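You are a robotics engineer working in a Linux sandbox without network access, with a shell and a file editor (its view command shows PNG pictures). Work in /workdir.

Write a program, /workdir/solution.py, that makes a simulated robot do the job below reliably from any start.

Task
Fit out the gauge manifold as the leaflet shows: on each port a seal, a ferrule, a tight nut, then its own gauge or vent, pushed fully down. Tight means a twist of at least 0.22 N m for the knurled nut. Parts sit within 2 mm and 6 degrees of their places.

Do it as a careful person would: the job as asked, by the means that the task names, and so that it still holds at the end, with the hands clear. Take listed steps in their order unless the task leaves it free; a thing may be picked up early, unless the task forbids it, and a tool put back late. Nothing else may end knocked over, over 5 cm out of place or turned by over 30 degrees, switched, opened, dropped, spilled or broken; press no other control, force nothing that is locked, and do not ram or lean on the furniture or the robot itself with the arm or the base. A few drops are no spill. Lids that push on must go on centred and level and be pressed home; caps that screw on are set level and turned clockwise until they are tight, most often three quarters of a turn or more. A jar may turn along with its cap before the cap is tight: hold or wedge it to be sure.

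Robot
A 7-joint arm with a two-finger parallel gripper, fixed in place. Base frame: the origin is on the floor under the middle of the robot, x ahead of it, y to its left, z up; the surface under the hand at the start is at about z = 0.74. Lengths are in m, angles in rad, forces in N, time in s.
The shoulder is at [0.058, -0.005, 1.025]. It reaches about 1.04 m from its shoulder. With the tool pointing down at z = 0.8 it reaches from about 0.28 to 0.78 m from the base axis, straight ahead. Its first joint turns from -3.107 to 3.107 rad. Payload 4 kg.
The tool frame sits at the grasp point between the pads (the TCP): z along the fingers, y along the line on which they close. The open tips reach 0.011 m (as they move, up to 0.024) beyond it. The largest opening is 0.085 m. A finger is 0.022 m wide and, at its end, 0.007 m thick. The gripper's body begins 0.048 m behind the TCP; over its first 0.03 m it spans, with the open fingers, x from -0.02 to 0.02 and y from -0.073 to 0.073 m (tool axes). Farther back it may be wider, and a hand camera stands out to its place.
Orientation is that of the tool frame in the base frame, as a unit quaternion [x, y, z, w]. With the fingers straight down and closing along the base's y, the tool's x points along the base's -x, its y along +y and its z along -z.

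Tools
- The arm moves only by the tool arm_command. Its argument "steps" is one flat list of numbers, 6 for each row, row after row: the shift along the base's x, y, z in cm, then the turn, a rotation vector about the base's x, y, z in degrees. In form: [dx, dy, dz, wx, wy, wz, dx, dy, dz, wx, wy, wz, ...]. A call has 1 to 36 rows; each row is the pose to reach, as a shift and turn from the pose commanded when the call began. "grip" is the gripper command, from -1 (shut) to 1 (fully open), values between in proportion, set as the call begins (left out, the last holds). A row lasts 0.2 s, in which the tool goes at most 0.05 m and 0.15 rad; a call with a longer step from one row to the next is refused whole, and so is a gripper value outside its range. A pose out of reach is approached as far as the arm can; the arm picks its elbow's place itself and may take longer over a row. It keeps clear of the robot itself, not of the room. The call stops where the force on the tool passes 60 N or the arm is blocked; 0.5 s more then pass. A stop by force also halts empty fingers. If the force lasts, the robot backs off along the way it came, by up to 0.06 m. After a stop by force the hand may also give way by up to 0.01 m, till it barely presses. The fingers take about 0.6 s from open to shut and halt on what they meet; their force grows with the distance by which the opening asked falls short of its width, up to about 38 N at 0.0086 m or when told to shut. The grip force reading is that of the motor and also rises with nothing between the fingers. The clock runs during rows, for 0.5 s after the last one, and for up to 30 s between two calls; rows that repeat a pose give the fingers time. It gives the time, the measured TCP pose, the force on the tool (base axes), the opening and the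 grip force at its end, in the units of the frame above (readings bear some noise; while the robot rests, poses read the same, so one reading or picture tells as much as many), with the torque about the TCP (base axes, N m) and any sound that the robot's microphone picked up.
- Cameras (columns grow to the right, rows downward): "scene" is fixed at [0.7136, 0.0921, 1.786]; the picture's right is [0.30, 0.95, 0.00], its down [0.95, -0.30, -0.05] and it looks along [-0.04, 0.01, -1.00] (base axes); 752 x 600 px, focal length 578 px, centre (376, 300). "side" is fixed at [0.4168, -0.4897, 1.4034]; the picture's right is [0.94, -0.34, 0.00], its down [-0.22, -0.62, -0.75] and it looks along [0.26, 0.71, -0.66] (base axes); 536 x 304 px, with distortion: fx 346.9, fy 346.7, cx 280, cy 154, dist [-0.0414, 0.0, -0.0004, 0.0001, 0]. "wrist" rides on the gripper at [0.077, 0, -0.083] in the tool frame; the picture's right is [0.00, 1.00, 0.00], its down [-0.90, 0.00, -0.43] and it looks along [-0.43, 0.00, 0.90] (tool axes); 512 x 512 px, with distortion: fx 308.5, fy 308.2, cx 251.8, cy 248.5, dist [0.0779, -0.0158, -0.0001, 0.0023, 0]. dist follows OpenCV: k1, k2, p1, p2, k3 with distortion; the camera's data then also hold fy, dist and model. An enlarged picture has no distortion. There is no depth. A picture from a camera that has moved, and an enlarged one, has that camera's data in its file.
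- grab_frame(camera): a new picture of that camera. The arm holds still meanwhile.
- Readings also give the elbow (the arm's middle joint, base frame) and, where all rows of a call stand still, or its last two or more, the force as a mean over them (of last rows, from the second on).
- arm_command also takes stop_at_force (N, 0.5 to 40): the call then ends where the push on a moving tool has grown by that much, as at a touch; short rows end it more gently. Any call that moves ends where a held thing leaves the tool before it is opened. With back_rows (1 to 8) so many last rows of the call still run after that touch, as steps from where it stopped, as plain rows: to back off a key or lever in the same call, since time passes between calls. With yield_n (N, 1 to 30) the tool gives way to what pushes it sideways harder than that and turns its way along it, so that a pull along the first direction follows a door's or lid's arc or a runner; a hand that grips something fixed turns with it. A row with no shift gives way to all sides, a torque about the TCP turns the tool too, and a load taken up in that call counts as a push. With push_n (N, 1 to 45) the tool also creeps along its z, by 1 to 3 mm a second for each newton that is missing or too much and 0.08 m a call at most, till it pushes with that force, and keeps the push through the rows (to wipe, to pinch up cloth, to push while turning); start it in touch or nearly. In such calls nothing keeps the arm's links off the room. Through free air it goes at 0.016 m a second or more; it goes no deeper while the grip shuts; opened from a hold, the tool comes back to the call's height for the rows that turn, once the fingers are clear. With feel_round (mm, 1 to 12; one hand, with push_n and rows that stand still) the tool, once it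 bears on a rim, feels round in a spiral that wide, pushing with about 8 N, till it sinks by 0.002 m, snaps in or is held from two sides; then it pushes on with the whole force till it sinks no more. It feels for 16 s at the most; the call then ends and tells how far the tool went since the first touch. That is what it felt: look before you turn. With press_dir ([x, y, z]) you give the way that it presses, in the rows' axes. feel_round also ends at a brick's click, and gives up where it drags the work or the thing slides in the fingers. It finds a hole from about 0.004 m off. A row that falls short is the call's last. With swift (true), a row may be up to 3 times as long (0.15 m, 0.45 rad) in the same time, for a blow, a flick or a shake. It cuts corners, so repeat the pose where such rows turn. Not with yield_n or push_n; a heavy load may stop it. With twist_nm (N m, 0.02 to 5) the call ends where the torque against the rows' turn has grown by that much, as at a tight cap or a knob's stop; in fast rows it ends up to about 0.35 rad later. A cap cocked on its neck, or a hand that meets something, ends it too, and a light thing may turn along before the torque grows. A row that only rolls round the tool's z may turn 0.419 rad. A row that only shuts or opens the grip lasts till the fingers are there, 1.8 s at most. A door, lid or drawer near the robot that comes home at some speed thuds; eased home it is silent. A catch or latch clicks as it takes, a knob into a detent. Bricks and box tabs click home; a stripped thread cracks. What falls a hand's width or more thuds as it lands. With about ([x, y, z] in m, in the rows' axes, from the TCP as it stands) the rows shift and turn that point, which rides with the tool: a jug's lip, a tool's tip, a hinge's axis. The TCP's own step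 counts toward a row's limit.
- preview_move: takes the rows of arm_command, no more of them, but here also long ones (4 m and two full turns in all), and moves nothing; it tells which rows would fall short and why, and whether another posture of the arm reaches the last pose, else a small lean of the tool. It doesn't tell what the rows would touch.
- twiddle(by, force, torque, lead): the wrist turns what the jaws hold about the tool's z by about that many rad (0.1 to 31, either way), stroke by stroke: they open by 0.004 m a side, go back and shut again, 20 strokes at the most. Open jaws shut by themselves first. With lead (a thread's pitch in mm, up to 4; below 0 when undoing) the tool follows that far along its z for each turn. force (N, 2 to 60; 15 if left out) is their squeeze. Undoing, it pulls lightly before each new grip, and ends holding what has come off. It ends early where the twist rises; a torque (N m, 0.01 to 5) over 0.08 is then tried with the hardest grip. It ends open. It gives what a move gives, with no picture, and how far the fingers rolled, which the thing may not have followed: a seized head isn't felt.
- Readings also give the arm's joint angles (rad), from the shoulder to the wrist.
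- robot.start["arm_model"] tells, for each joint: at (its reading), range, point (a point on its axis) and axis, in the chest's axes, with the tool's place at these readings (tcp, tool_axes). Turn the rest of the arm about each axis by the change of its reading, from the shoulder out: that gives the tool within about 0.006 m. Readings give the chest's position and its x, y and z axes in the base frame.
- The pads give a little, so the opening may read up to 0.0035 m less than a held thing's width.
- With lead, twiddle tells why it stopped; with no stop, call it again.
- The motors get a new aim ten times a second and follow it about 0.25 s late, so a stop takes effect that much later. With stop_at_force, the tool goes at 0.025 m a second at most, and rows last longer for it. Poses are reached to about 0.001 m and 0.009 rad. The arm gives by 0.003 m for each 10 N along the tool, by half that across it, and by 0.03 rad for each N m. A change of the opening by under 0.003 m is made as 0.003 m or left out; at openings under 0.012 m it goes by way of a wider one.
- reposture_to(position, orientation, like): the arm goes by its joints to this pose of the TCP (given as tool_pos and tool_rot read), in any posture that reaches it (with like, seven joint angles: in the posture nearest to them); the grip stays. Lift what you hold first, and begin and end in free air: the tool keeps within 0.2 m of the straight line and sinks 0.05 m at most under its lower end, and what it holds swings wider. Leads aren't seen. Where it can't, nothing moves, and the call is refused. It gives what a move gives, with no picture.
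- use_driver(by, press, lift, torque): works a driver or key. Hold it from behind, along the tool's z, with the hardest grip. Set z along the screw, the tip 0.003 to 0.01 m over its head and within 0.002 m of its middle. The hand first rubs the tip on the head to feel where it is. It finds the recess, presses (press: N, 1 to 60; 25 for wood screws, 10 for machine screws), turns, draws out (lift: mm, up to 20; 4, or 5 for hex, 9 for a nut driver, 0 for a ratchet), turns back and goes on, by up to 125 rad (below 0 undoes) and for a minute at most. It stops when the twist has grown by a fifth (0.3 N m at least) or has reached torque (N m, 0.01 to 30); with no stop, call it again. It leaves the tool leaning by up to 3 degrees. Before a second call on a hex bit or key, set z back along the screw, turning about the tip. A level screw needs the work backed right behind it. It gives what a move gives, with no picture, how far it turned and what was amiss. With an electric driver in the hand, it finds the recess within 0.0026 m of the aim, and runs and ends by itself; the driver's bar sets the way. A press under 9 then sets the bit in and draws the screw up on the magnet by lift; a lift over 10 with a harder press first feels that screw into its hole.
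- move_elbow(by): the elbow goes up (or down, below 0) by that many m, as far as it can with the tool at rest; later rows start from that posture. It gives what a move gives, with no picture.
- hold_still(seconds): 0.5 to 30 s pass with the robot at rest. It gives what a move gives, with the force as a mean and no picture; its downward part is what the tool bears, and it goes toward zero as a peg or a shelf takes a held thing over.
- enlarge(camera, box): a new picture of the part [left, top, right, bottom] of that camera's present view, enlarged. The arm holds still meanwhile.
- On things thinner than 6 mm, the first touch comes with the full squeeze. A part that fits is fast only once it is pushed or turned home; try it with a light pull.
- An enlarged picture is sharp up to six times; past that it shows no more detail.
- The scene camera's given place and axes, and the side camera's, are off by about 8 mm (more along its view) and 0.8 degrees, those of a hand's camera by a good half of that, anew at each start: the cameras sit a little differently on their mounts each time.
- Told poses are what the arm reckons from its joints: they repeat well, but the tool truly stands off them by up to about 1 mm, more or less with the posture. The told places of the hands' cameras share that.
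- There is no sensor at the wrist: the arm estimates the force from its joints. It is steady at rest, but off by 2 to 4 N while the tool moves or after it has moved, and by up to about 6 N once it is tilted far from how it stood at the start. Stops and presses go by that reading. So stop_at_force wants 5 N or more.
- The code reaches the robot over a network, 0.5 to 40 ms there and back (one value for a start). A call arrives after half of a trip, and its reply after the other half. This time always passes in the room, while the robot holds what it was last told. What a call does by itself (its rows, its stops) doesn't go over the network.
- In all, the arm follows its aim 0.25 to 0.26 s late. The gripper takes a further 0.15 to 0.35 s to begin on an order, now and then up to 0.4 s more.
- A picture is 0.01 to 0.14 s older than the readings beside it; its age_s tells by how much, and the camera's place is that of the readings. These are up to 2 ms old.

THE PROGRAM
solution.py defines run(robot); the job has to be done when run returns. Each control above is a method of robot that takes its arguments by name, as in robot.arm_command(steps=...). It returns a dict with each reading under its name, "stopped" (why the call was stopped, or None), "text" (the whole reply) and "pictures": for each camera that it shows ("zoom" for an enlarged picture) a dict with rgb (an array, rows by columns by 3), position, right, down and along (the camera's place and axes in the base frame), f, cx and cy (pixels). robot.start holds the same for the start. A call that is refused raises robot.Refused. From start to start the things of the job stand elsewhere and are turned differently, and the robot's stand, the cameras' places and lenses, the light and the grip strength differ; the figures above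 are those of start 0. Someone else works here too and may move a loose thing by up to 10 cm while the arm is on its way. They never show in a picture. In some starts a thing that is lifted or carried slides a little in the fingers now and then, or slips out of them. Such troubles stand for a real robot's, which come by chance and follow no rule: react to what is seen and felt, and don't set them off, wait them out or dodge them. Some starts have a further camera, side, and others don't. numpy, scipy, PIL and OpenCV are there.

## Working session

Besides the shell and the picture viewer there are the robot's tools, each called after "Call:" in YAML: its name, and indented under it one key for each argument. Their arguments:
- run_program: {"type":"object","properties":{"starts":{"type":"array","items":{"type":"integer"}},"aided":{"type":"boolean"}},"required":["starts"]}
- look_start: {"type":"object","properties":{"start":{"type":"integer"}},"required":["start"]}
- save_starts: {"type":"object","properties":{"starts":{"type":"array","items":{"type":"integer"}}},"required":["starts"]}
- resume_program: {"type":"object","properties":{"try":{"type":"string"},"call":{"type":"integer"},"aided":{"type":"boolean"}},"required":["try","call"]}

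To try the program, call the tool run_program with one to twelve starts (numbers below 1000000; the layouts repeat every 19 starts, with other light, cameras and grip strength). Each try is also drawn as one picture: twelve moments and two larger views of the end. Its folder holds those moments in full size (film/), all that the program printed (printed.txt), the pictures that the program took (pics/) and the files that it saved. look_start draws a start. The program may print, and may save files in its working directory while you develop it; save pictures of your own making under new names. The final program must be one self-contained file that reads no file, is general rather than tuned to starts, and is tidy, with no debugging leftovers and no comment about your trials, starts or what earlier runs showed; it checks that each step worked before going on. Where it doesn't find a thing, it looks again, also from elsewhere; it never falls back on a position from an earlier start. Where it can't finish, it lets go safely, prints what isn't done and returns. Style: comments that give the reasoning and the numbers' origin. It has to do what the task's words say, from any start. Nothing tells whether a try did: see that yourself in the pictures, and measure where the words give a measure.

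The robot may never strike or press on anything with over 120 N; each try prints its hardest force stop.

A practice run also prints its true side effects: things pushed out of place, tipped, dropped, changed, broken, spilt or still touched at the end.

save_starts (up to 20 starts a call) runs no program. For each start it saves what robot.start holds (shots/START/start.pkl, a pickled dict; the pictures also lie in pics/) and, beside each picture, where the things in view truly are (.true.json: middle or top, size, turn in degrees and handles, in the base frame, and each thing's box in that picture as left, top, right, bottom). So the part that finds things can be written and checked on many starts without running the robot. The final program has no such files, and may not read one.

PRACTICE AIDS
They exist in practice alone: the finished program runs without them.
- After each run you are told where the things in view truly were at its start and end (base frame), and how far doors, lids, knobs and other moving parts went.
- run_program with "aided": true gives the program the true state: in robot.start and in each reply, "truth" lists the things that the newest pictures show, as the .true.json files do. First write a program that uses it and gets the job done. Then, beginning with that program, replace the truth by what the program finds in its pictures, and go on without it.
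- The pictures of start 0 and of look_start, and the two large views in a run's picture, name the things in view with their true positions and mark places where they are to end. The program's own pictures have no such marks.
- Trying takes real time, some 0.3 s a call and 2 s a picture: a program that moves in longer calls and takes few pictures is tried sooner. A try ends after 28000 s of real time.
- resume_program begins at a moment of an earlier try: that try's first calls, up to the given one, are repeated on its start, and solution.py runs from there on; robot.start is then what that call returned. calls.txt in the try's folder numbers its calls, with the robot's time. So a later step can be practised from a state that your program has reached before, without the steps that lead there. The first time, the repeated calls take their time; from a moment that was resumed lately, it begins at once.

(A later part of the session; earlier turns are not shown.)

```bash
cd /workdir; cat dev/src/b_vision.py
```

```text
# ------------------------------------------------------------------------------------ vision

MAT_RGB = np.array([68, 130, 142])   # the teal mat in plain light; it serves as the grey card
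CLEAR = 1.0                          # edge scores: 1.3 to 6 on a part, up to 0.6 beside it


class View:
    """A picture and its camera. `mount` corrects the camera's told place: a shift and a turn in
    its own axes. `gain` carries a colour balance over to a picture that shows little mat."""

    def __init__(self, picture, mount=np.zeros(6), gain=None):
        self.f = picture["f"]
        self.centre = np.array([picture["cx"], picture["cy"]]) - 0.5
        self.rgb = np.ascontiguousarray(picture["rgb"])
        u, _, vt = np.linalg.svd(np.array([picture["right"], picture["down"], picture["along"]]).T)
        self.told = Pose(np.array(picture["position"]), u @ vt)
        self.camera = self.told * Pose(mount[:3], turn(mount[3:]))
        self.unseen = np.zeros(self.rgb.shape[:2], np.uint8)
        self.gain = self.balance() if gain is None else gain
        self.shares = {}

    def pixels(self, points):
        q = self.camera.local(points)
        return self.centre + self.f * q[..., :2] / np.maximum(q[..., 2:], MM)

    def on_plane(self, pixel, z):
        ray = self.camera.R @ np.append((np.asarray(pixel) - self.centre) / self.f, 1)
        return self.camera.p + ray * (z - self.camera.p[2]) / min(ray[2], -1e-6)

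    def sample(self, image, points, beyond=0):
        at = self.pixels(points).astype(np.float32)
        rows = at.reshape(-1, at.shape[-2], 2)
        values = cv2.remap(image, rows, None, cv2.INTER_LINEAR, borderValue=beyond)
        return values.reshape(at.shape[:-1] + image.shape[2:])

    def cover(self, corners):
        """Marks what lies behind the convex body with these corners as unseen."""
        at = np.clip(self.pixels(corners), -2e4, 2e4).astype(np.int32)
        cv2.fillConvexPoly(self.unseen, cv2.convexHull(at), 1)
        self.shares.clear()

    def sees(self, points):
        return self.sample(self.unseen, np.atleast_2d(points), beyond=1) == 0

    def balance(self):
        h, s, v = cv2.split(cv2.cvtColor(self.rgb.astype(np.float32), cv2.COLOR_RGB2HSV))
        mat = (h > 165) & (h < 205) & (s > 0.3) & (v > 60)
        return MAT_RGB / np.median(self.rgb[mat], 0) if mat.mean() > 0.02 else np.ones(3)

    @cached_property
    def even(self):
        return cv2.GaussianBlur((self.rgb * self.gain).astype(np.float32), (0, 0), 0.6)

    @cached_property
    def colours(self):
        """The colour class of each pixel, by hue (degrees), saturation and brightness."""
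        h, s, v = cv2.split(cv2.cvtColor(self.even, cv2.COLOR_RGB2HSV))
        tinted = (s > 0.3) & (s * v > 20)
        return np.select([tinted & ((h < 14) | (h > 340)), tinted & (h > 22) & (h < 68),
                          tinted & (h > 95) & (h < 168), tinted & (h >= 168) & (h < 207),
                          tinted & (h >= 207) & (h < 245), tinted, v > 118],
                         [RED, YELLOW, GREEN, MAT, BLUE, OTHER, WHITE], DARK).astype(np.uint8)

    def share(self, colour, points):
        """How far the picture has this colour at each point, from 0 to 1."""
        if colour not in self.shares:
            mask = (self.colours == colour) & (self.unseen == 0)
            self.shares[colour] = cv2.GaussianBlur(mask.astype(np.float32), (0, 0), 1.0)
        return self.sample(self.shares[colour], points)

    def blobs(self, colour, z, least):
        """Middles, on the plane at z, of patches of this colour of at least that area (m^2)."""
        mask = ((self.colours == colour) & (self.unseen == 0)).astype(np.uint8)
        _, _, stats, middles = cv2.connectedComponentsWithStats(mask)
        found = []
        for area, middle in zip(stats[1:, cv2.CC_STAT_AREA], middles[1:]):
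            at = self.on_plane(middle, z)
            if area > 8 and least < area * (self.camera.local(at)[2] / self.f) ** 2 < 0.005:
                found.append(at)
        return found

    @cached_property
    def slopes(self):
        """Squared slopes (xx, xy, yy) summed over the colours, so that any contrast is an edge."""
        smooth = cv2.GaussianBlur(self.rgb.astype(np.float32), (0, 0), 1.2)
        gy, gx = np.gradient(smooth, axis=(0, 1))
        return np.stack([(gx * gx).sum(2), (gx * gy).sum(2), (gy * gy).sum(2)], 2)


def best_fit(score, points, pose, pivot, ways, finest=1 / 8):
    """Moves `points` of a body at `pose` to where `score` is highest; gives that pose and score.

    `ways` lists (shift, turn about pivot, count): a step and how many of them are tried either
    way. The best of that grid is then polished with ever smaller steps."""
    steps = np.array([np.append(shift, rotvec) for shift, rotvec, _ in ways])
    arms = (pose(points) - pivot).astype(np.float32)

    def best_of(trials):
        scores = []
        for chunk in np.array_split(trials @ steps, 1 + len(trials) * len(points) // 300000):
            turned = arms @ turn(chunk[:, 3:]).transpose(0, 2, 1)
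            scores.append(score(turned + pivot + chunk[:, None, :3]))
        scores = np.concatenate(scores)
        return trials[scores.argmax()], scores.max()

    x, value = best_of(lattice(*[range(-count, count + 1) for _, _, count in ways]))
    around, size = lattice(*[(0, -1, 1)] * len(ways)), 0.5
    for _ in range(40):
        better, value = best_of(x + size * around)
        size /= 2 if np.array_equal(better, x) else 1
        x = better
        if size < finest:
            break
    return pose.turned((x @ steps)[3:], pivot).shifted((x @ steps)[:3]), value


def slide(direction, step, count):
    return direction * step, np.zeros(3), count


def swing(axis, step, count):
    return np.zeros(3), axis * step, count


def fit_colours(views, pattern, pose, pivot, ways):
    """Fits a pattern, a list of (points, colour, weight); the score is a mean over the views."""
    ends = np.cumsum([len(points) for points, _, _ in pattern])

    def score(trials):
        groups = np.split(trials, ends[:-1], axis=1)
        return sum(weight * view.share(colour, group).mean(1) for view in views
                   for group, (_, colour, weight) in zip(groups, pattern)) / len(views)

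    return best_fit(score, np.vstack([points for points, _, _ in pattern]), pose, pivot, ways)


def fit_edges(view, edges, pose, pivot, ways):
    """Fits edges, given as points and directions. An edge scores by the root of the slope across
    it less that along it: strong contrasts don't dominate, and texture counts for nothing."""
    points, directions = edges
    seen = view.sees(pose(points))
    if seen.sum() < 30:
        return pose, 0.0
    points, directions = points[seen], directions[seen]
    tx, ty = unit(view.pixels(pose(points + directions * MM)) - view.pixels(pose(points))).T
    across = np.stack([ty * ty, -2 * tx * ty, tx * tx], 1).astype(np.float32)
    along = np.stack([tx * tx, 2 * tx * ty, ty * ty], 1).astype(np.float32)

    def score(trials):
        slopes = view.sample(view.slopes, trials)
        root = [np.sqrt(np.sqrt(np.abs(np.einsum("knc,nc->kn", slopes, w)))) for w in (across, along)]
        return (root[0] - root[1]).mean(1)

    return best_fit(score, points, pose, pivot, ways, finest=1 / 32)


def fit_shape(view, shape, pose, ways, stretch=1.0):
    """Fits a part's edges; which of them show is settled anew once it is nearly found."""
    for these in (ways, [(shift, rotvec, 1) for shift, rotvec, _ in ways]):
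        points, directions = shape.edges(pose.local(view.camera.p) / stretch)
        pose, score = fit_edges(view, (points * stretch, directions * stretch), pose, pose(points.mean(0)), these)
    return pose, score


def sight_lines(view, point):
    """Two directions across the line of sight to a point, and the one along it."""
    ray = unit(point - view.camera.p)
    up = unit(np.cross(view.camera.R[:, 0], ray))
    return np.cross(ray, up), up, ray


def sideways(step, count):
    return [slide(EAST, step, count), slide(NORTH, step, count)]


def frame_points(half_x, half_y, z, step=8):
    """Points round a rectangle; the arguments are in mm."""
    xs, ys = (np.linspace(-h, h, 2 + int(2 * h / step)) for h in (half_x, half_y))
    return np.vstack([lattice(xs, [-half_y, half_y], [z]), lattice([-half_x, half_x], ys, [z])]) * MM


def on_leaflet(points):
    return points[:, :1] * EAST + points[:, 1:2] * LEAFLET_SLOPE + 0.15 * LEAFLET_SLOPE


# Each pattern has its colour just inside the body's rim, and lacks it just outside.
MANIFOLD_LOOK = [(frame_points(151, 19, 56), WHITE, 1), (frame_points(159, 27, 56), WHITE, -1),
                 (lattice([-179, -173], [-10, 0, 10], [52]) * MM, YELLOW, 0.3),
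                 (lattice([-110, -88, 88, 110], [-58, -45, 45, 58], [6]) * MM, DARK, 0.3)]
RACK_LOOK = [(frame_points(61, 61, 30, 12), DARK, 0.5), (frame_points(25, 25, 30, 12), DARK, 0.5),
             (frame_points(69, 69, 30, 12), DARK, -0.6), (frame_points(85, 85, 0, 16), MAT, 0.3)]
BOARD_LOOK = [(frame_points(51, 51, 3, 12), WHITE, 0.6), (frame_points(10, 10, 3), WHITE, 0.4),
              (frame_points(59, 59, 3, 12), WHITE, -0.6), (frame_points(66, 66, 0, 16), MAT, 0.3)]
LEAFLET_LOOK = [(on_leaflet(frame_points(208, 146, 0, 16)), WHITE, 0.5),
                (on_leaflet(frame_points(218, 156, 0, 16)), WHITE, -0.3),
                (on_leaflet(lattice([-260, -240, -225, -216, 216, 225, 240, 260],
                                    [-140, -110, -80, -50], [0]) * MM), WHITE, -0.3),
                (on_leaflet(lattice(np.linspace(-200, 200, 21), [-144, -130], [0]) * MM), WHITE, 0.5),
                (lattice(np.linspace(-200, 200, 21), [-5, -15], [0]) * MM, MAT, 0.4)]


def on_table(step, count, turn_step, turn_count):
    return sideways(step, count) + [swing(UP, turn_step, turn_count)]


def find_manifold(view, table):
    """Tries the bar at every heading from each yellow patch that could be its end cap."""
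    fits = [fit_colours([view], MANIFOLD_LOOK, Pose.level(cap - END_CAP), cap,
                        on_table(5 * MM, 1, 3 * DEG, 60))
            for cap in view.blobs(YELLOW, table + END_CAP[2], 100e-6) if 0.25 < gap(cap, 0) < 1.1]
    pose, score = max(fits, key=lambda fit: fit[1], default=(None, 0))
    return pose if score > 0.85 else None


def find_square(views, look, near):
    """The rack or the seals' board, within 0.2 m of `near`."""
    pose, score = fit_colours(views, look, near, near.p, on_table(12 * MM, 17, 15 * DEG, 3))
    return fit_colours(views, look, pose, pose.p, on_table(3 * MM, 2, 3 * DEG, 3))


def fit_ridges(view, board):
    """The board is square; only the edges of its ridges tell which way round it lies."""
    points = lattice(np.linspace(-44, 44, 45), [-35.5, -24.5, 24.5, 35.5], [RIDGE_TOP / MM]) * MM
    fits = [fit_edges(view, (points, np.tile(EAST, (len(points), 1))), board.turned(UP * quarter, board.p),
                      board.p, on_table(MM, 4, 1.5 * DEG, 3)) for quarter in (0, np.pi / 2)]
    log('ridges', [(round(p.yaw / DEG), round(float(s), 2)) for p, s in fits]) #DEV
    return max(fits, key=lambda fit: fit[1])[0]


def follow_square(view, look, pose):
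    """Where the rack or the board is now. It is sought anew only if its old place is in view and bare."""
    if view.share(MAT, pose(frame_points(45, 45, 0))).mean() < 0.1:
        nearby, score = fit_colours([view], look, pose, pose.p, on_table(3 * MM, 2, 3 * DEG, 1))
        return nearby if score > 1 and gap(nearby.p, pose.p) > 3 * MM else pose
    moved, score = find_square([view], look, pose)
    return moved if score > 0.8 else pose


def find_leaflet(views, near):
    return fit_colours(views, LEAFLET_LOOK, near, near.p, on_table(14 * MM, 12, 4 * DEG, 9))


def ring_contrast(view, shape):
    """An image in which this kind of ring is brighter than its hole and than its surroundings,
    and the difference that counts as full."""
    r, g, b = cv2.split(view.even)
    if shape is FERRULE:
        return np.maximum((r + g) / 2 - b, -10), 40   # else black on teal would pass for brass
    if shape is NUT:
        return np.minimum(r, b), 45
    return -(g + b) / 2, 35


def find_rings(view, shape, foot_z, around, reach, least):
    """Level rings within `reach` of `around`, as (score, foot), the best first. The score is the
    share of 16 spokes along which the ring stands out, so a partly hidden one still counts."""
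    step = 1.25 * MM
    count = int(reach / step) + 24
    ticks = np.arange(-count, count + 1) * step
    plane = lattice(around[0] + ticks, around[1] + ticks, [foot_z + shape.height])
    plane = plane.reshape(len(ticks), len(ticks), 3)
    image, full = ring_contrast(view, shape)
    flat = view.sample(np.where(view.unseen > 0, np.float32("nan"), image), plane, beyond=np.nan)
    inner, outer = shape.outline[:, 0].min(), shape.radius

    def at(offset):
        i, j = 24 + np.round(offset[:2] / step).astype(int)
        return flat[i:i + len(ticks) - 48, j:j + len(ticks) - 48]

    score = 0
    for spoke in circle(1, n=16):
        beside = np.maximum(at(spoke * (inner - 3.5 * MM)), at(spoke * (outer + 3.5 * MM)))
        score = score + np.nan_to_num(np.clip((at(spoke * (inner + outer) / 2) - beside) / full, -0.5, 1.5))
    score = cv2.GaussianBlur(score / 16, (0, 0), 0.7)
    found = []
    while score.max() > least and len(found) < 8:
        i, j = np.unravel_index(score.argmax(), score.shape)
        found.append((score[i, j], plane[i + 24, j + 24] - UP * shape.height))
        cv2.circle(score, (int(j), int(i)), int(1.6 * outer / step), 0, -1)
    return found


def gauge_look(shape, pose, camera):
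    """The colour pattern of a gauge: its faces, and a rim round them that lacks its colours. Small
    faces weigh by the root of their size, as it is they that tell standing from lying."""
    eye, up = pose.local(camera), pose.R[2]
    faces, rim = {}, []
    for (r0, z0), (r1, z1), finish in shape.stretches():
        length = np.hypot(r1 - r0, z1 - z0)
        count = max(1, round(length / (4 * MM)))
        for share in (np.arange(count) + 0.5) / count if finish != OTHER else ():
            r = r0 + share * (r1 - r0)
            ring = circle(r, z0 + share * (z1 - z0), max(5, int(1.5 * r / MM)))
            normal = (unit(ring * [1, 1, 0]) * (z1 - z0) - UP * (r1 - r0)) / length
            sight = unit(eye - ring)
            facing = np.sum(normal * sight, 1)
            shows = (facing > 0.35) & ~shape.hides(ring, eye)
            if finish in SHINE:
                shows &= (2 * facing[:, None] * normal - sight) @ up > 0.4
            else:
                rim += [ring + 3.5 * MM * normal, ring + 7 * MM * normal]
            faces.setdefault(SHINE.get(finish, finish), []).extend(ring[shows])
    faces = {colour: np.array(points) for colour, points in faces.items() if len(points) > 2}
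    rim = np.vstack(rim)
    rim = rim[~shape.hides(rim, eye) & ~shape.hides(rim, 2 * rim - eye)]
    rim = rim[::1 + len(rim) // 120]
    total = sum(np.sqrt(len(points)) for points in faces.values())
    return ([(points[::1 + len(points) // 90], colour, np.sqrt(len(points)) / total) for colour, points in faces.items()]
            + [(rim, colour, -1.0) for colour in {PAINT[shape], max(faces, key=lambda c: len(faces[c]))}])


def resting(shape, middle, table, lying_towards=None):
    """The pose of a gauge whose head is over `middle`: on its stem, or with its head that way."""
    if lying_towards is None:
        return Pose.level([middle[0], middle[1], table])
    # The vent's knob is too short to lie on, so it rests on knob and stem, head 6 degrees up.
    pitch = 84 * DEG if shape is VENT else 90 * DEG
    R = turn(UP * lying_towards) @ turn(NORTH * pitch)
    return Pose(np.append(middle[:2], table + shape.radius) - R[:, 2] * shape.grip_at, R)


def fit_gauge(view, shape, pose, step, count):
    ways = sideways(step, count) if pose.axis[2] > 0.7 else on_table(step, count, 8 * DEG, 1)
    return fit_colours([view], gauge_look(shape, pose, view.camera.p), pose, pose(UP * shape.grip_at), ways)


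def find_gauge(view, shape, table, allowed):
    """Tries the gauge standing and lying at each patch of its colour; gives (pose, score). Of a
    gauge that is partly hidden or seen at a flat angle, one can't tell whether it stands or lies."""
    def heads(colour, height, least):
        return [head for head in view.blobs(colour, table + height, least) if allowed(head)
                and unit(view.camera.p - head)[2] > 0.55 and view.sees(head + circle(shape.radius + 8 * MM)).all()]

    fits = [fit_gauge(view, shape, resting(shape, head, table), 4 * MM, 5)
            for colour in [PAINT[shape], DARK][:1 + (shape is THERMOCOUPLE)] for head in heads(colour, shape.grip_at, 150e-6)]
    fits += [fit_gauge(view, shape, resting(shape, head, table, towards), 5 * MM, 3)
             for head in heads(PAINT[shape], shape.radius, 300e-6) for towards in np.arange(12) * 30 * DEG]
    pose, score = max(fits, key=lambda fit: fit[1], default=(None, 0))
    if score < 0.3 or view.sees(part_corners(shape, pose)).mean() < 0.85:
        return None, 0
    return fit_gauge(view, shape, pose, 2 * MM, 1)


def upended(view, pose):
    """Whether a nut there shows its open side."""
    up, down = (fit_shape(view, shape, pose, sideways(0.6 * MM, 10))[1] for shape in (NUT, UPENDED_NUT))
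    log('polarity', up, down) #DEV
    return down > max(up, CLEAR)


def ring_patches(view, shape):
    """The rectangle round each patch of such a ring's colour: its middle, and half of each side."""
    green = view.even[..., 1]
    mask = {SEAL: (view.colours != MAT) & (green < 0.55 * cv2.GaussianBlur(green, (0, 0), 0.03 * view.f)),
            FERRULE: view.colours == YELLOW,
            NUT: np.isin(view.colours, (WHITE, DARK)) & (green > 60)}[shape]   # darker grey is shadow
    mask &= cv2.dilate(view.unseen, np.ones((5, 5), np.uint8)) == 0
    contours, _ = cv2.findContours(mask.astype(np.uint8), cv2.RETR_LIST, cv2.CHAIN_APPROX_SIMPLE)
    boxes = [cv2.boxPoints(cv2.minAreaRect(contour)) for contour in contours if cv2.contourArea(contour, True) < -25]
    return [(box.mean(0), (box[1] - box[0]) / 2, (box[2] - box[1]) / 2) for box in boxes]


def find_on_port(view, shape, home):
    """The pose of such a part on the port, at or near `home`, or None. The rims of a port pass for
    a part's edges, so its colour has to show first; a nut is known by hiding the brass."""
    if shape in GAUGES:   # one that has caught on the seal stands 14 mm high
        pose, score = fit_gauge(view, shape, home.shifted(UP * 7 * MM), 2 * MM, 3)
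        log('colour', score) #DEV
        return fit_shape(view, shape, pose, sideways(0.8 * MM, 4) + [slide(UP, 2 * MM, 4)])[0] if score > 0.5 else None
    if shape is NUT:
        pose, score = fit_shape(view, shape, home, sideways(0.6 * MM, 14))
        brass = view.share(YELLOW, pose(circle(12.5 * MM, NUT.height))).mean()
        return pose if score > CLEAR and brass < 0.2 else None
    if shape is SEAL:   # black against the steel rim: all round the ledge and not in the bore, if it lies flat
        green, middle = view.even[..., 1], home(UP * SEAL.grip_at)
        rim = np.median(view.sample(green, middle + circle(15.6 * MM, 5 * MM)))
        ledge, bore = (view.sample(green, middle + circle(r * MM)) < 0.45 * rim for r in (12, 7.5))
        log('seal', ledge.mean(), bore.mean()) #DEV
        if ledge.mean() > 0.95 and bore.mean() < 0.05:
            return home
        return home.shifted(UP * 6 * MM) if ledge.mean() + bore.mean() > 0.1 else None
    rings = find_rings(view, shape, home.p[2], home.p, 0.016, 0.6)
    return fit_shape(view, shape, Pose.level(rings[0][1]), sideways(0.4 * MM, 4))[0] if rings else None
```

```bash
cd /workdir; cat dev/src/c_world.py; cat dev/src/d_arm.py
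```

```text
# ------------------------------------------------------------------------------------- bench

def block(pose, centre, half, top, rounding=0.0, owner=None):
    """An obstacle as seen from above: a rectangle with rounded corners, solid from `top` down.
    `centre` and `half` (mm) are in the frame `pose`; `top` (mm) is over its origin."""
    x, y, _ = pose(np.append(centre, 0) * MM)
    return (x, y, pose.yaw, half[0] * MM, half[1] * MM, rounding * MM, pose.p[2] + top * MM), owner


def box_corners(pose, low, high):
    return pose(lattice(*zip(low, high)) * MM)


def part_corners(shape, pose):
    return pose(np.vstack([circle(r + MM, z, 12) for r, z in shape.outline]))


class Bench:
    """What is known of the table: the furniture, the loose parts and what each port holds."""

    def __init__(self, manifold):
        self.manifold = manifold
        self.ports = list(manifold(PORT_FEET))
        self.rack = self.board = self.leaflet = None
        self.spots = np.empty((0, 3))   # places on the mat, in easy reach, where a part could be set aside
        self.things = []
        self.fitted = [[] for _ in PORT_FEET]

    @property
    def table(self):
        return self.manifold.p[2]

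    def loose(self, shape):
        return [thing for thing in self.things if thing.shape is shape]

    def wanted(self, shape):
        """How many parts of this kind are not yet on the manifold."""
        return (len(self.ports) if shape in RINGS else 1) - sum(shape in f for f in self.fitted)

    def missing(self):
        """The kind of each part that is neither on the manifold nor known to lie somewhere."""
        return [shape for shape in GAUGES + RINGS for _ in range(self.wanted(shape) - len(self.loose(shape)))]

    def part_blocks(self, thing):
        """Gauges stand on thin stems and fall at a touch, so they get 3 mm more room."""
        shape, pose = thing.shape, thing.pose
        size, tall = shape.radius / MM, shape.height / MM
        if shape in RINGS:
            return [block(pose, (0, 0), (0, 0), 2 * size if thing.askew else tall, size, thing)]
        if thing.upright:
            shoulder = max(z for r, z in shape.outline if r > 0.012) / MM
            return [block(pose, (0, 0), (0, 0), shoulder + 3, size + 3, thing),
                    block(pose, (0, 0), (0, 0), tall + 3, 10, thing)]
        along = Pose.level([*pose.p[:2], self.table], heading(pose.axis))
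        return [block(along, (21, 0), (21, 10), size + 11, 1, thing),
                block(along, ((tall + 42) / 2, 0), ((tall - 42) / 2, size), 2 * size, 1, thing)]

    def blocks(self):
        """All obstacles, each with the loose thing or the port that it belongs to, if any."""
        m = self.manifold
        found = [block(m, (0, 0), (155, 22.5), 56), block(m, (-169, 0), (14, 22.5), 56)]
        for x in (-99, 99):   # the brackets, and their bolt heads
            found += [block(m, (x, 0), (16, 64), 6), block(m, (x, 0), (0, 53), 12, 6)]
        for i, (foot, fitted) in enumerate(zip(self.ports, self.fitted)):
            at, top = Pose.level(foot), (35, 20.5) if NUT in fitted else (27 if FERRULE in fitted else 20, 17)
            found.append(block(at, (0, 0), (0, 0), *top, owner=i))
            found += [b for shape in fitted if shape in GAUGES
                      for b in ((row, i) for row, _ in self.part_blocks(Thing(shape, at)))]
        if self.rack:
            found.append(block(self.rack, (0, 0), (65, 65), 32, 2))
        if self.board:
            found.append(block(self.board, (0, 0), (55, 55), 6, 1))
            found += [block(self.board, (0, y), (46, 6), 15, owner=self.board) for y in (-30, 30)]
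        if self.leaflet:   # its slope as a flight of steps, with 12 mm to spare: it stands loose
            for y, z in np.linspace(0, 300, 16)[1:, None] * LEAFLET_SLOPE[1:]:
                found.append(block(self.leaflet, (0, y + 15), (215, 22), z + 5, 12))
        return found + [b for thing in self.things for b in self.part_blocks(thing)]

    def clearance(self, points, radii=0.0, ignore=()):
        """The least distance of spheres (..., n, 3) from the obstacles; below 0 they overlap."""
        rows = np.array([row for row, owner in self.blocks() if owner is None or owner not in ignore], np.float32)
        points = points.astype(np.float32)
        least = np.full(points.shape[:-2], np.inf)
        low, high = (f(points.reshape(-1, 3), 0) for f in (np.min, np.max))
        for x, y, yaw, half_x, half_y, rounding, top in rows:
            size = np.hypot(half_x, half_y) + rounding + np.max(radii) + 0.03
            if top < low[2] - np.max(radii) - 0.03 or np.any(np.maximum(low[:2] - (x, y), (x, y) - high[:2]) > size):
                continue
            dx, dy = points[..., 0] - x, points[..., 1] - y
            u = np.abs(dx * np.cos(yaw) + dy * np.sin(yaw)) - half_x
            v = np.abs(dy * np.cos(yaw) - dx * np.sin(yaw)) - half_y
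            side = np.hypot(np.maximum(u, 0), np.maximum(v, 0)) + np.minimum(np.maximum(u, v), 0) - rounding
            over = points[..., 2] - top
            distance = np.hypot(np.maximum(side, 0), np.maximum(over, 0)) + np.minimum(np.maximum(side, over), 0)
            least = np.minimum(least, (distance - radii).min(-1))
        return least

    def in_sight(self, thing, eye):
        """Whether most of the part's top shows from there."""
        rim = thing.pose(circle(thing.shape.radius, thing.shape.height, 12))
        lines = rim[:, None] + (eye - rim)[:, None] * np.linspace(0.03, 1, 40)[:, None]
        return np.mean(self.clearance(lines, ignore=[thing]) > 0) > 0.8

    def may_hold_part(self, point, on_bar=False):
        """Within the arm's reach, off the manifold and this side of the leaflet."""
        x, y, _ = self.manifold.local(point)
        if not 0.25 < gap(point, 0) < 1.15 or (-0.19 < x < 0.16 and abs(y) < 0.028 and not on_bar):
            return False
        if self.leaflet is None:
            return True
        x, y, _ = self.leaflet.local(point)
        return y < 0 or (abs(x) > 0.22 and y < 0.12)

    def free_seats(self, shape, lying=False):
        """The roomiest places for setting a part aside; lying, for each of four ways that it may point."""
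        chosen = []
        for way in np.array([180, 90, -90, 0]) * DEG if lying else [None]:
            seats = [resting(shape, spot, self.table, bearing(spot) + way if lying else None) for spot in self.spots]
            rooms = self.clearance(np.array([part_corners(shape, seat) for seat in seats])) if seats else []
            apart = []
            for i in np.argsort(rooms)[::-1]:
                if rooms[i] > 15 * MM and all(gap(seats[i].p, other.p) > 0.07 for other in apart):
                    apart.append(seats[i])
            chosen += enumerate(apart[:4])
        return [seat for _, seat in sorted(chosen, key=lambda ranked: ranked[0])]

    def cover_furniture(self, view, like=None):
        """Covers all of it, or only what has the colour of that kind of ring."""
        view.cover(box_corners(self.manifold, (-184, -21, 14), (-166, 21, 56)))
        if like in (None, NUT):
            view.cover(box_corners(self.manifold, (-184, -23, 0), (156, 23, 57)))
        for foot, fitted in zip(self.ports, self.fitted):
            if like in (None, NUT, *fitted):
                view.cover(box_corners(Pose.level(foot, self.manifold.yaw), (-19, -19, 0), (19, 19, 31)))
            for shape in set(fitted) & set(GAUGES):
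                view.cover(part_corners(shape, Pose.level(foot)))
        for x, y in lattice([-99, 99], [-1, 1]) if like in (SEAL, NUT) else ():
            view.cover(box_corners(self.manifold, (x - 17, y * 24, 0), (x + 17, y * 65, 8)))
        if self.board and like is NUT:
            view.cover(box_corners(self.board, (-57, -57, 0), (57, 57, 7)))
        if self.rack and like is not FERRULE:
            view.cover(box_corners(self.rack, (-67, -67, 0), (67, 67, 31)))
        if self.leaflet:
            face = self.leaflet(on_leaflet(frame_points(215, 152, 0, 10)))
            face = face[view.camera.local(face)[:, 2] > 0.02]
            if len(face):
                view.cover(face)

    def on_board(self, point):
        return self.board is not None and np.abs(self.board.local(point)[:2]).max() < 0.05

    def spot(self, view):
        """The loose parts in a picture."""
        found = []
        view.cover(box_corners(self.manifold, (-184, -21, 14), (-168, 21, 55)))   # the cap is as yellow as the vent
        for shape in GAUGES:
            if self.wanted(shape):
                pose, score = find_gauge(view, shape, self.table, self.may_hold_part)
                # A gauge scores 0.63 to 0.9, and a ferrule up to 0.6 as the vent's knob.
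                if score > (0.68 if shape is VENT else 0.55) and view.share(MAT, pose.p + circle(0.05)).mean() > 0.1:
                    found.append(Thing(shape, pose, score))
        self.cover_furniture(view)
        for thing in found:
            view.cover(part_corners(thing.shape, thing.pose))
        centre = view.on_plane(np.array(view.rgb.shape[1::-1]) / 2, self.table)
        reach = min(0.55, np.linalg.norm(centre - view.camera.p) * max(view.rgb.shape) / 2 / view.f * 1.2)
        # Nuts stand out best, and a ferrule's shadow can pass for a seal: hence order and limits.
        for shape, least in ((NUT, 0.8), (FERRULE, 0.55), (SEAL, 0.8)):
            if not self.wanted(shape):
                continue
            rings = [ring for ring in find_rings(view, shape, self.table, centre, reach, least)
                     if not self.on_board(ring[1])]
            if shape is SEAL:   # dark rings abound in a room, so only those on the mat count
                rings = [ring for ring in rings if view.share(MAT, ring[1] + circle(0.02)).mean() > 0.4]
                if self.board:
                    rings += [ring for ring in find_rings(view, shape, self.table + RIDGE_TOP, self.board.p, 0.06, 0.6)
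                              if self.on_board(ring[1])]
            found += [Thing(shape, Pose.level(foot), score) for score, foot in rings if self.may_hold_part(foot)
                      and all(gap(foot, other.middle) > 0.02 for other in found if other.shape in RINGS)]
        return found

    def strays(self, view, shape):
        """Patches of a ring's colour and size that nothing known accounts for, as rings that are askew."""
        self.cover_furniture(view, like=shape)
        for thing in self.things:
            view.cover(part_corners(thing.shape, thing.pose))
        found = []
        for pixel, *sides in ring_patches(view, shape):
            # It rests on the first thing that the line of sight meets.
            line = np.linspace(view.camera.p, view.on_plane(pixel, self.table), 300)
            z = line[np.append(self.clearance(line[:-1, None], ignore=self.things) < 0, True).argmax(), 2]
            middle = view.on_plane(pixel, z + shape.radius / 2)
            short, long = sorted((view.on_plane(pixel + side, middle[2]) - middle for side in sides), key=np.linalg.norm)
            narrow, wide = np.linalg.norm([short, long], axis=1)
            if 0.6 < wide / shape.radius < 1.45 and narrow > 0.3 * shape.height and self.may_hold_part(middle, on_bar=True):
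                found.append(Thing(shape, Pose.level([*middle[:2], z], heading(long)), askew=True, steep=narrow < 0.8 * wide))
        log('strays', shape.name, [(t.pose.p, round(t.pose.yaw / DEG), t.steep) for t in found]) #DEV
        return found

    def update(self, view):
        """Takes in a picture. A part is struck off only where bare mat or board shows in its place."""
        self.rack = self.rack and follow_square(view, RACK_LOOK, self.rack)
        self.board = self.board and follow_square(view, BOARD_LOOK, self.board)
        found = self.spot(view)
        for old in list(self.things):
            face = old.pose(circle(0.85 * old.shape.radius, old.shape.grip_at, 16))
            if view.share(WHITE if self.on_board(old.middle) else MAT, face).mean() > 0.85:
                self.things.remove(old)
        for new in found:
            twins = [old for old in self.loose(new.shape) if new.shape in GAUGES or gap(new.middle, old.middle) < 0.02]
            if all(gap(new.middle, old.middle) < 0.02 or new.score > 0.9 * old.score for old in twins):
                new.askew = any(old.askew for old in twins)
                self.things = [thing for thing in self.things if thing not in twins] + [new]
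        log('things', ' '.join('%s%s(%.3f %.3f %.2f)' % (t.shape.name[:7], '' if t.upright else '_LYING', *t.middle[:2], t.score) for t in self.things)) #DEV

# --------------------------------------------------------------------------------------- arm

# From the arm's model: the shoulder on the first joint's axis, the two links, and the hand.
SHOULDER = np.array([0.06, 0.0, 1.025])
UPPER_ARM, FOREARM, HAND = 0.421, 0.314, 0.31
STRETCH = 0.722                # shoulder to wrist; 0.735 would be a straight elbow
FULL_OPENING = 0.085
CAMERA = np.array([0.077, 0.0, -0.083])
CAMERA_AXIS = np.array([-0.43, 0.0, 0.903])
FINGERS_DOWN = np.diag([1.0, -1.0, -1.0])


def attitude(yaw, tilt=0.0):
    """Tool axes. `yaw` is the heading of the camera's side, and `tilt` swings the fingers from
    straight down towards that side."""
    return Rotation.from_euler("ZY", [yaw, -tilt]).as_matrix() @ FINGERS_DOWN


def bearing(point):
    return heading(point - SHOULDER)


def wrist_of(pose):
    """The middle of the wrist, from the shoulder."""
    return pose.p - HAND * pose.axis - SHOULDER


def posture(pose):
    """Joint angles with the elbow straight over the line from shoulder to wrist. Rows never flip
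    the wrist, so it is always taken as bent the same way."""
    wrist = wrist_of(pose)
    length = np.clip(np.linalg.norm(wrist), 0.2, STRETCH)
    lift = np.arctan2(gap(wrist, 0), wrist[2]) - np.arccos((UPPER_ARM**2 + length**2 - FOREARM**2) / (2 * UPPER_ARM * length))
    bend = np.arccos((length**2 - UPPER_ARM**2 - FOREARM**2) / (2 * UPPER_ARM * FOREARM))
    M = Rotation.from_euler("ZY", [heading(wrist), lift + bend]).as_matrix().T @ pose.R
    return np.array([heading(wrist), lift, 0, bend, -heading(M[:, 2]), np.arccos(np.clip(M[2, 2], -1, 1)), heading(M[2])])


def strain(pose):
    """A cost for a pose's posture; infinite out of reach, near a joint's stop (3.05 for those that
    roll, 2.04 for the wrist's bend) or near a straight wrist, where the elbow swings about."""
    wrist = wrist_of(pose)
    if not 0.29 < np.linalg.norm(wrist) <= STRETCH or gap(wrist, 0) < 0.2:
        return np.inf
    roll, bend, spin = np.abs(posture(pose)[4:])
    if roll > 2.3 or spin > 2.6 or not 0.3 < bend < 1.9:
        return np.inf
    return 0.04 * roll**2 + 0.07 * spin**2 + 3 * max(0, 0.6 - bend)


def tip_length(width):
    """How far the tips stand beyond the TCP. The fingers swing on 57.5 mm links, and a touch on
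    the table at a known opening gave the offset."""
    return np.sqrt(0.0575**2 - (width / 2 - 0.0055) ** 2) - 0.0337


def finger_points(width, side):
    """A finger's pad and its joints in the tool's frame, as two convex bodies."""
    y, tip = width / 2 / MM, tip_length(width) / MM
    across = np.linspace(-11, 11, 5)
    pad = np.vstack([lattice(across, [y, y + 7], [tip]), lattice(across, [y + 13], tip - np.arange(6, 37, 6)),
                     lattice([-11, 11], [y], tip - np.arange(6, 37, 6))])
    joints = np.vstack([lattice([-14, 0, 14], [y + out], [tip - back])
                        for out, back in ((2, 38), (12, 37), (22, 38), (32, 47), (32, 58), (2, 58))])
    return pad * [1, side, 1] * MM, joints * [1, side, 1] * MM


def link_points(side):
    """The links that carry a finger."""
    return np.vstack([lattice([-20, 20], [side * y], [-z]) for y, z in
                      ((7, 48), (21, 48), (35, 44), (50, 48), (62, 54), (72, 62))]) * MM


def hand_bodies(width):
    """What the hand camera sees of the hand, as convex bodies in the tool's frame."""
    bodies = [lattice([-24, 24], [-50, 50], [-58, -70]) * MM]
    for side in (-1, 1):
        pad, joints = finger_points(width, side)
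        bodies += [pad, np.vstack([joints, link_points(side)[4:]])]
    return bodies


def hand_spheres(width):
    """The whole hand as spheres in the tool's frame, measured in pictures of it."""
    points = np.vstack([*finger_points(width, 1), *finger_points(width, -1), link_points(1), link_points(-1)])
    bulk = np.array([(0, 0, -z, 39) for z in range(112, 290, 25)]          # body and wrist
                    + [(0, 0, -310, 56), (0, -52, -82, 22), (0, 52, -82, 22)]
                    + [(80, 0, -100, 25), (50, 0, -115, 17), (52, -24, -152, 31), (52, 24, -152, 31)]) * MM  # cameras
    return np.vstack([points, bulk[:, :3]]), np.append(np.zeros(len(points)), bulk[:, 3])


def between(a, b, share):
    """A pose on the way from a to b. The wrist swings round the shoulder, which keeps it within
    reach, and its joints turn evenly, which keeps them off their stops."""
    ends = [np.array([gap(wrist_of(pose), 0), pose.p[2], *posture(pose)]) for pose in (a, b)]
    out, z, swing_angle, lift, _, bend, roll, pitch, spin = (1 - share) * ends[0] + share * ends[1]
    R = (Rotation.from_euler("ZY", [swing_angle, lift + bend])
         * Rotation.from_euler("ZYZ", [-roll, pitch, np.pi - spin])).as_matrix()
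    p = SHOULDER + out * np.array([np.cos(swing_angle), np.sin(swing_angle), 0]) + HAND * R[:, 2]
    return Pose(np.array([p[0], p[1], z]), R)


def straight(a, b, share):
    rotvec = Rotation.from_matrix(b.R @ a.R.T).as_rotvec()
    return Pose(a.p + share * (b.p - a.p), turn(share * rotvec) @ a.R)


def rows_between(a, b, way, step=0.04):
    """Poses from a to b, at most `step` and 0.125 rad apart, with a gentle start and end."""
    shares = np.linspace(0, 1, 25)
    poses = [way(a, b, share) for share in shares]
    rows = np.cumsum([0] + [max(np.linalg.norm(q.p - p.p) / step, 1e-6,
                                Rotation.from_matrix(q.R @ p.R.T).magnitude() / 0.125)
                            for p, q in zip(poses, poses[1:])])
    count = int(np.ceil(rows[-1]))
    paces = np.ones(count) if count < 2 else np.array([0.4, *np.ones(count - 1), 0.6 if count > 2 else 0.7])
    return [way(a, b, share) for share in np.interp(np.cumsum(paces) / paces.sum() * rows[-1], rows, shares)]


def paced(start, poses):
    """Far out, the shoulder has little torque to spare and lifts only slowly; rows there are split."""
    rows = []
    for a, b in zip([start] + poses, poses):
        most = 0.008 + 0.6 * max(0, 0.86 - gap(b.p, SHOULDER))
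        count = max(1, int(np.ceil((posture(a)[1] - posture(b)[1]) / most)))
        rows += [straight(a, b, (i + 1) / count) for i in range(count)]
    return rows


class Arm:
    """The robot's calls in terms of poses; keeps the latest readings and the camera's correction."""

    def __init__(self, robot):
        self.robot = robot
        self.mount = np.zeros(6)
        self.gain = None
        self.note(robot.start)

    def note(self, reply, aim=None):
        """Rows count from the commanded pose, which the measured one trails by up to 1.5 mm for a
        while. So the aim is kept, and only eased towards the reading, lest an offset persist."""
        self.reply = reply
        self.pose = Pose(np.array(reply["tool_pos"]), Rotation.from_quat(reply["tool_rot"]).as_matrix())
        self.width = reply["width"]
        self.joints = np.array(reply["joint angles"])
        kept = aim and not reply["stopped"] and np.linalg.norm(aim.p - self.pose.p) < 6 * MM
        self.aim = straight(aim, self.pose, 0.2) if kept else self.pose
        return reply["stopped"]

    def steps(self, poses):
        return [float(x) for pose in poses for x in
                (*(pose.p - self.aim.p) * 100,
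                 *Rotation.from_matrix(pose.R @ self.aim.R.T).as_rotvec(degrees=True))]

    def follow(self, poses, **options):
        """Runs through the poses and rests at the last; gives the reason if it was stopped."""
        poses = paced(self.pose, poses + poses[-1:])
        for first in range(0, len(poses), 36):
            rows = poses[first:first + 36]
            stopped = self.note(self.robot.arm_command(steps=self.steps(rows), **options), rows[-1])
            # If it is short, it lags and needs time; or, after a push, the commanded pose was not the measured one.
            for wait in (True, False):
                if not stopped and 6 * MM < np.linalg.norm(rows[-1].p - self.pose.p) < 25 * MM:
                    log('resync', wait, (self.pose.p - rows[-1].p) * 1000) #DEV
                    steps = [0] * 36 if wait else self.steps(rows[-1:] * 2)
                    stopped = self.note(self.robot.arm_command(steps=steps, **options), rows[-1])
            if stopped or np.linalg.norm(rows[-1].p - self.pose.p) > 8 * MM:
                log('STOP', (self.pose.p - rows[-1].p) * 1000, len(rows), self.joints.round(2), posture(self.pose).round(2), self.reply['ft_force'], (stopped or self.reply['text'])[:70]) if 'stop_at_force' not in options else 0 #DEV
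                return stopped or "the arm fell short"

    def feel_round(self, reach, force):
        """Feels in a spiral for the hole under the held part, and pushes it in."""
        return self.note(self.robot.arm_command(steps=[0] * 12, feel_round=reach / MM, push_n=force, press_dir=[0, 0, -1]))

    def move(self, goal, step=0.04, **options):
        return self.follow(rows_between(self.pose, goal, straight, step), **options)

    @staticmethod
    def grip_value(width):
        return float(np.clip(2 * width / FULL_OPENING - 1, -1, 1))

    def grip(self, width):
        """Drives the fingers to this opening; gives the opening that they reach."""
        self.note(self.robot.arm_command(steps=[0] * 6, grip=self.grip_value(width)), self.aim)
        return self.width

    def reposture(self, pose):
        self.note(self.robot.reposture_to(position=pose.p.tolist(), like=posture(pose).tolist(),
                                          orientation=Rotation.from_matrix(pose.R).as_quat().tolist()))

    def look(self, at=None, half=None):
        """The hand camera's whole view, or the square of that half-width about a point."""
        u, v, size = 256, 256, 256
        if at is not None:
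            seen = self.pose.local(at) - CAMERA
            depth = max(seen @ CAMERA_AXIS, 0.03)
            size = np.clip(308.5 * half / depth, 43, 256)   # sharp up to six times
            u = np.clip(252 + 308.5 * seen[1] / depth, size, 512 - size)
            v = np.clip(248 + 308.5 * (seen @ np.cross(CAMERA_AXIS, NORTH)) / depth, size, 512 - size)
        left, top = int(u - size), int(v - size)
        reply = self.robot.enlarge(camera="wrist", box=[left, top, left + int(2 * size), top + int(2 * size)])
        view = View(reply["pictures"]["zoom"], self.mount, None if at is None else self.gain)
        self.gain = view.gain
        for body in hand_bodies(self.width + 2 * MM):
            view.cover(self.pose(body))
        return view


def camera_pose(target, distance, yaw, tilt):
    """The tool's pose that has `target` in the middle of the hand camera's picture."""
    R = attitude(yaw, tilt)
    return Pose(target - R @ (CAMERA + distance * CAMERA_AXIS), R)
```

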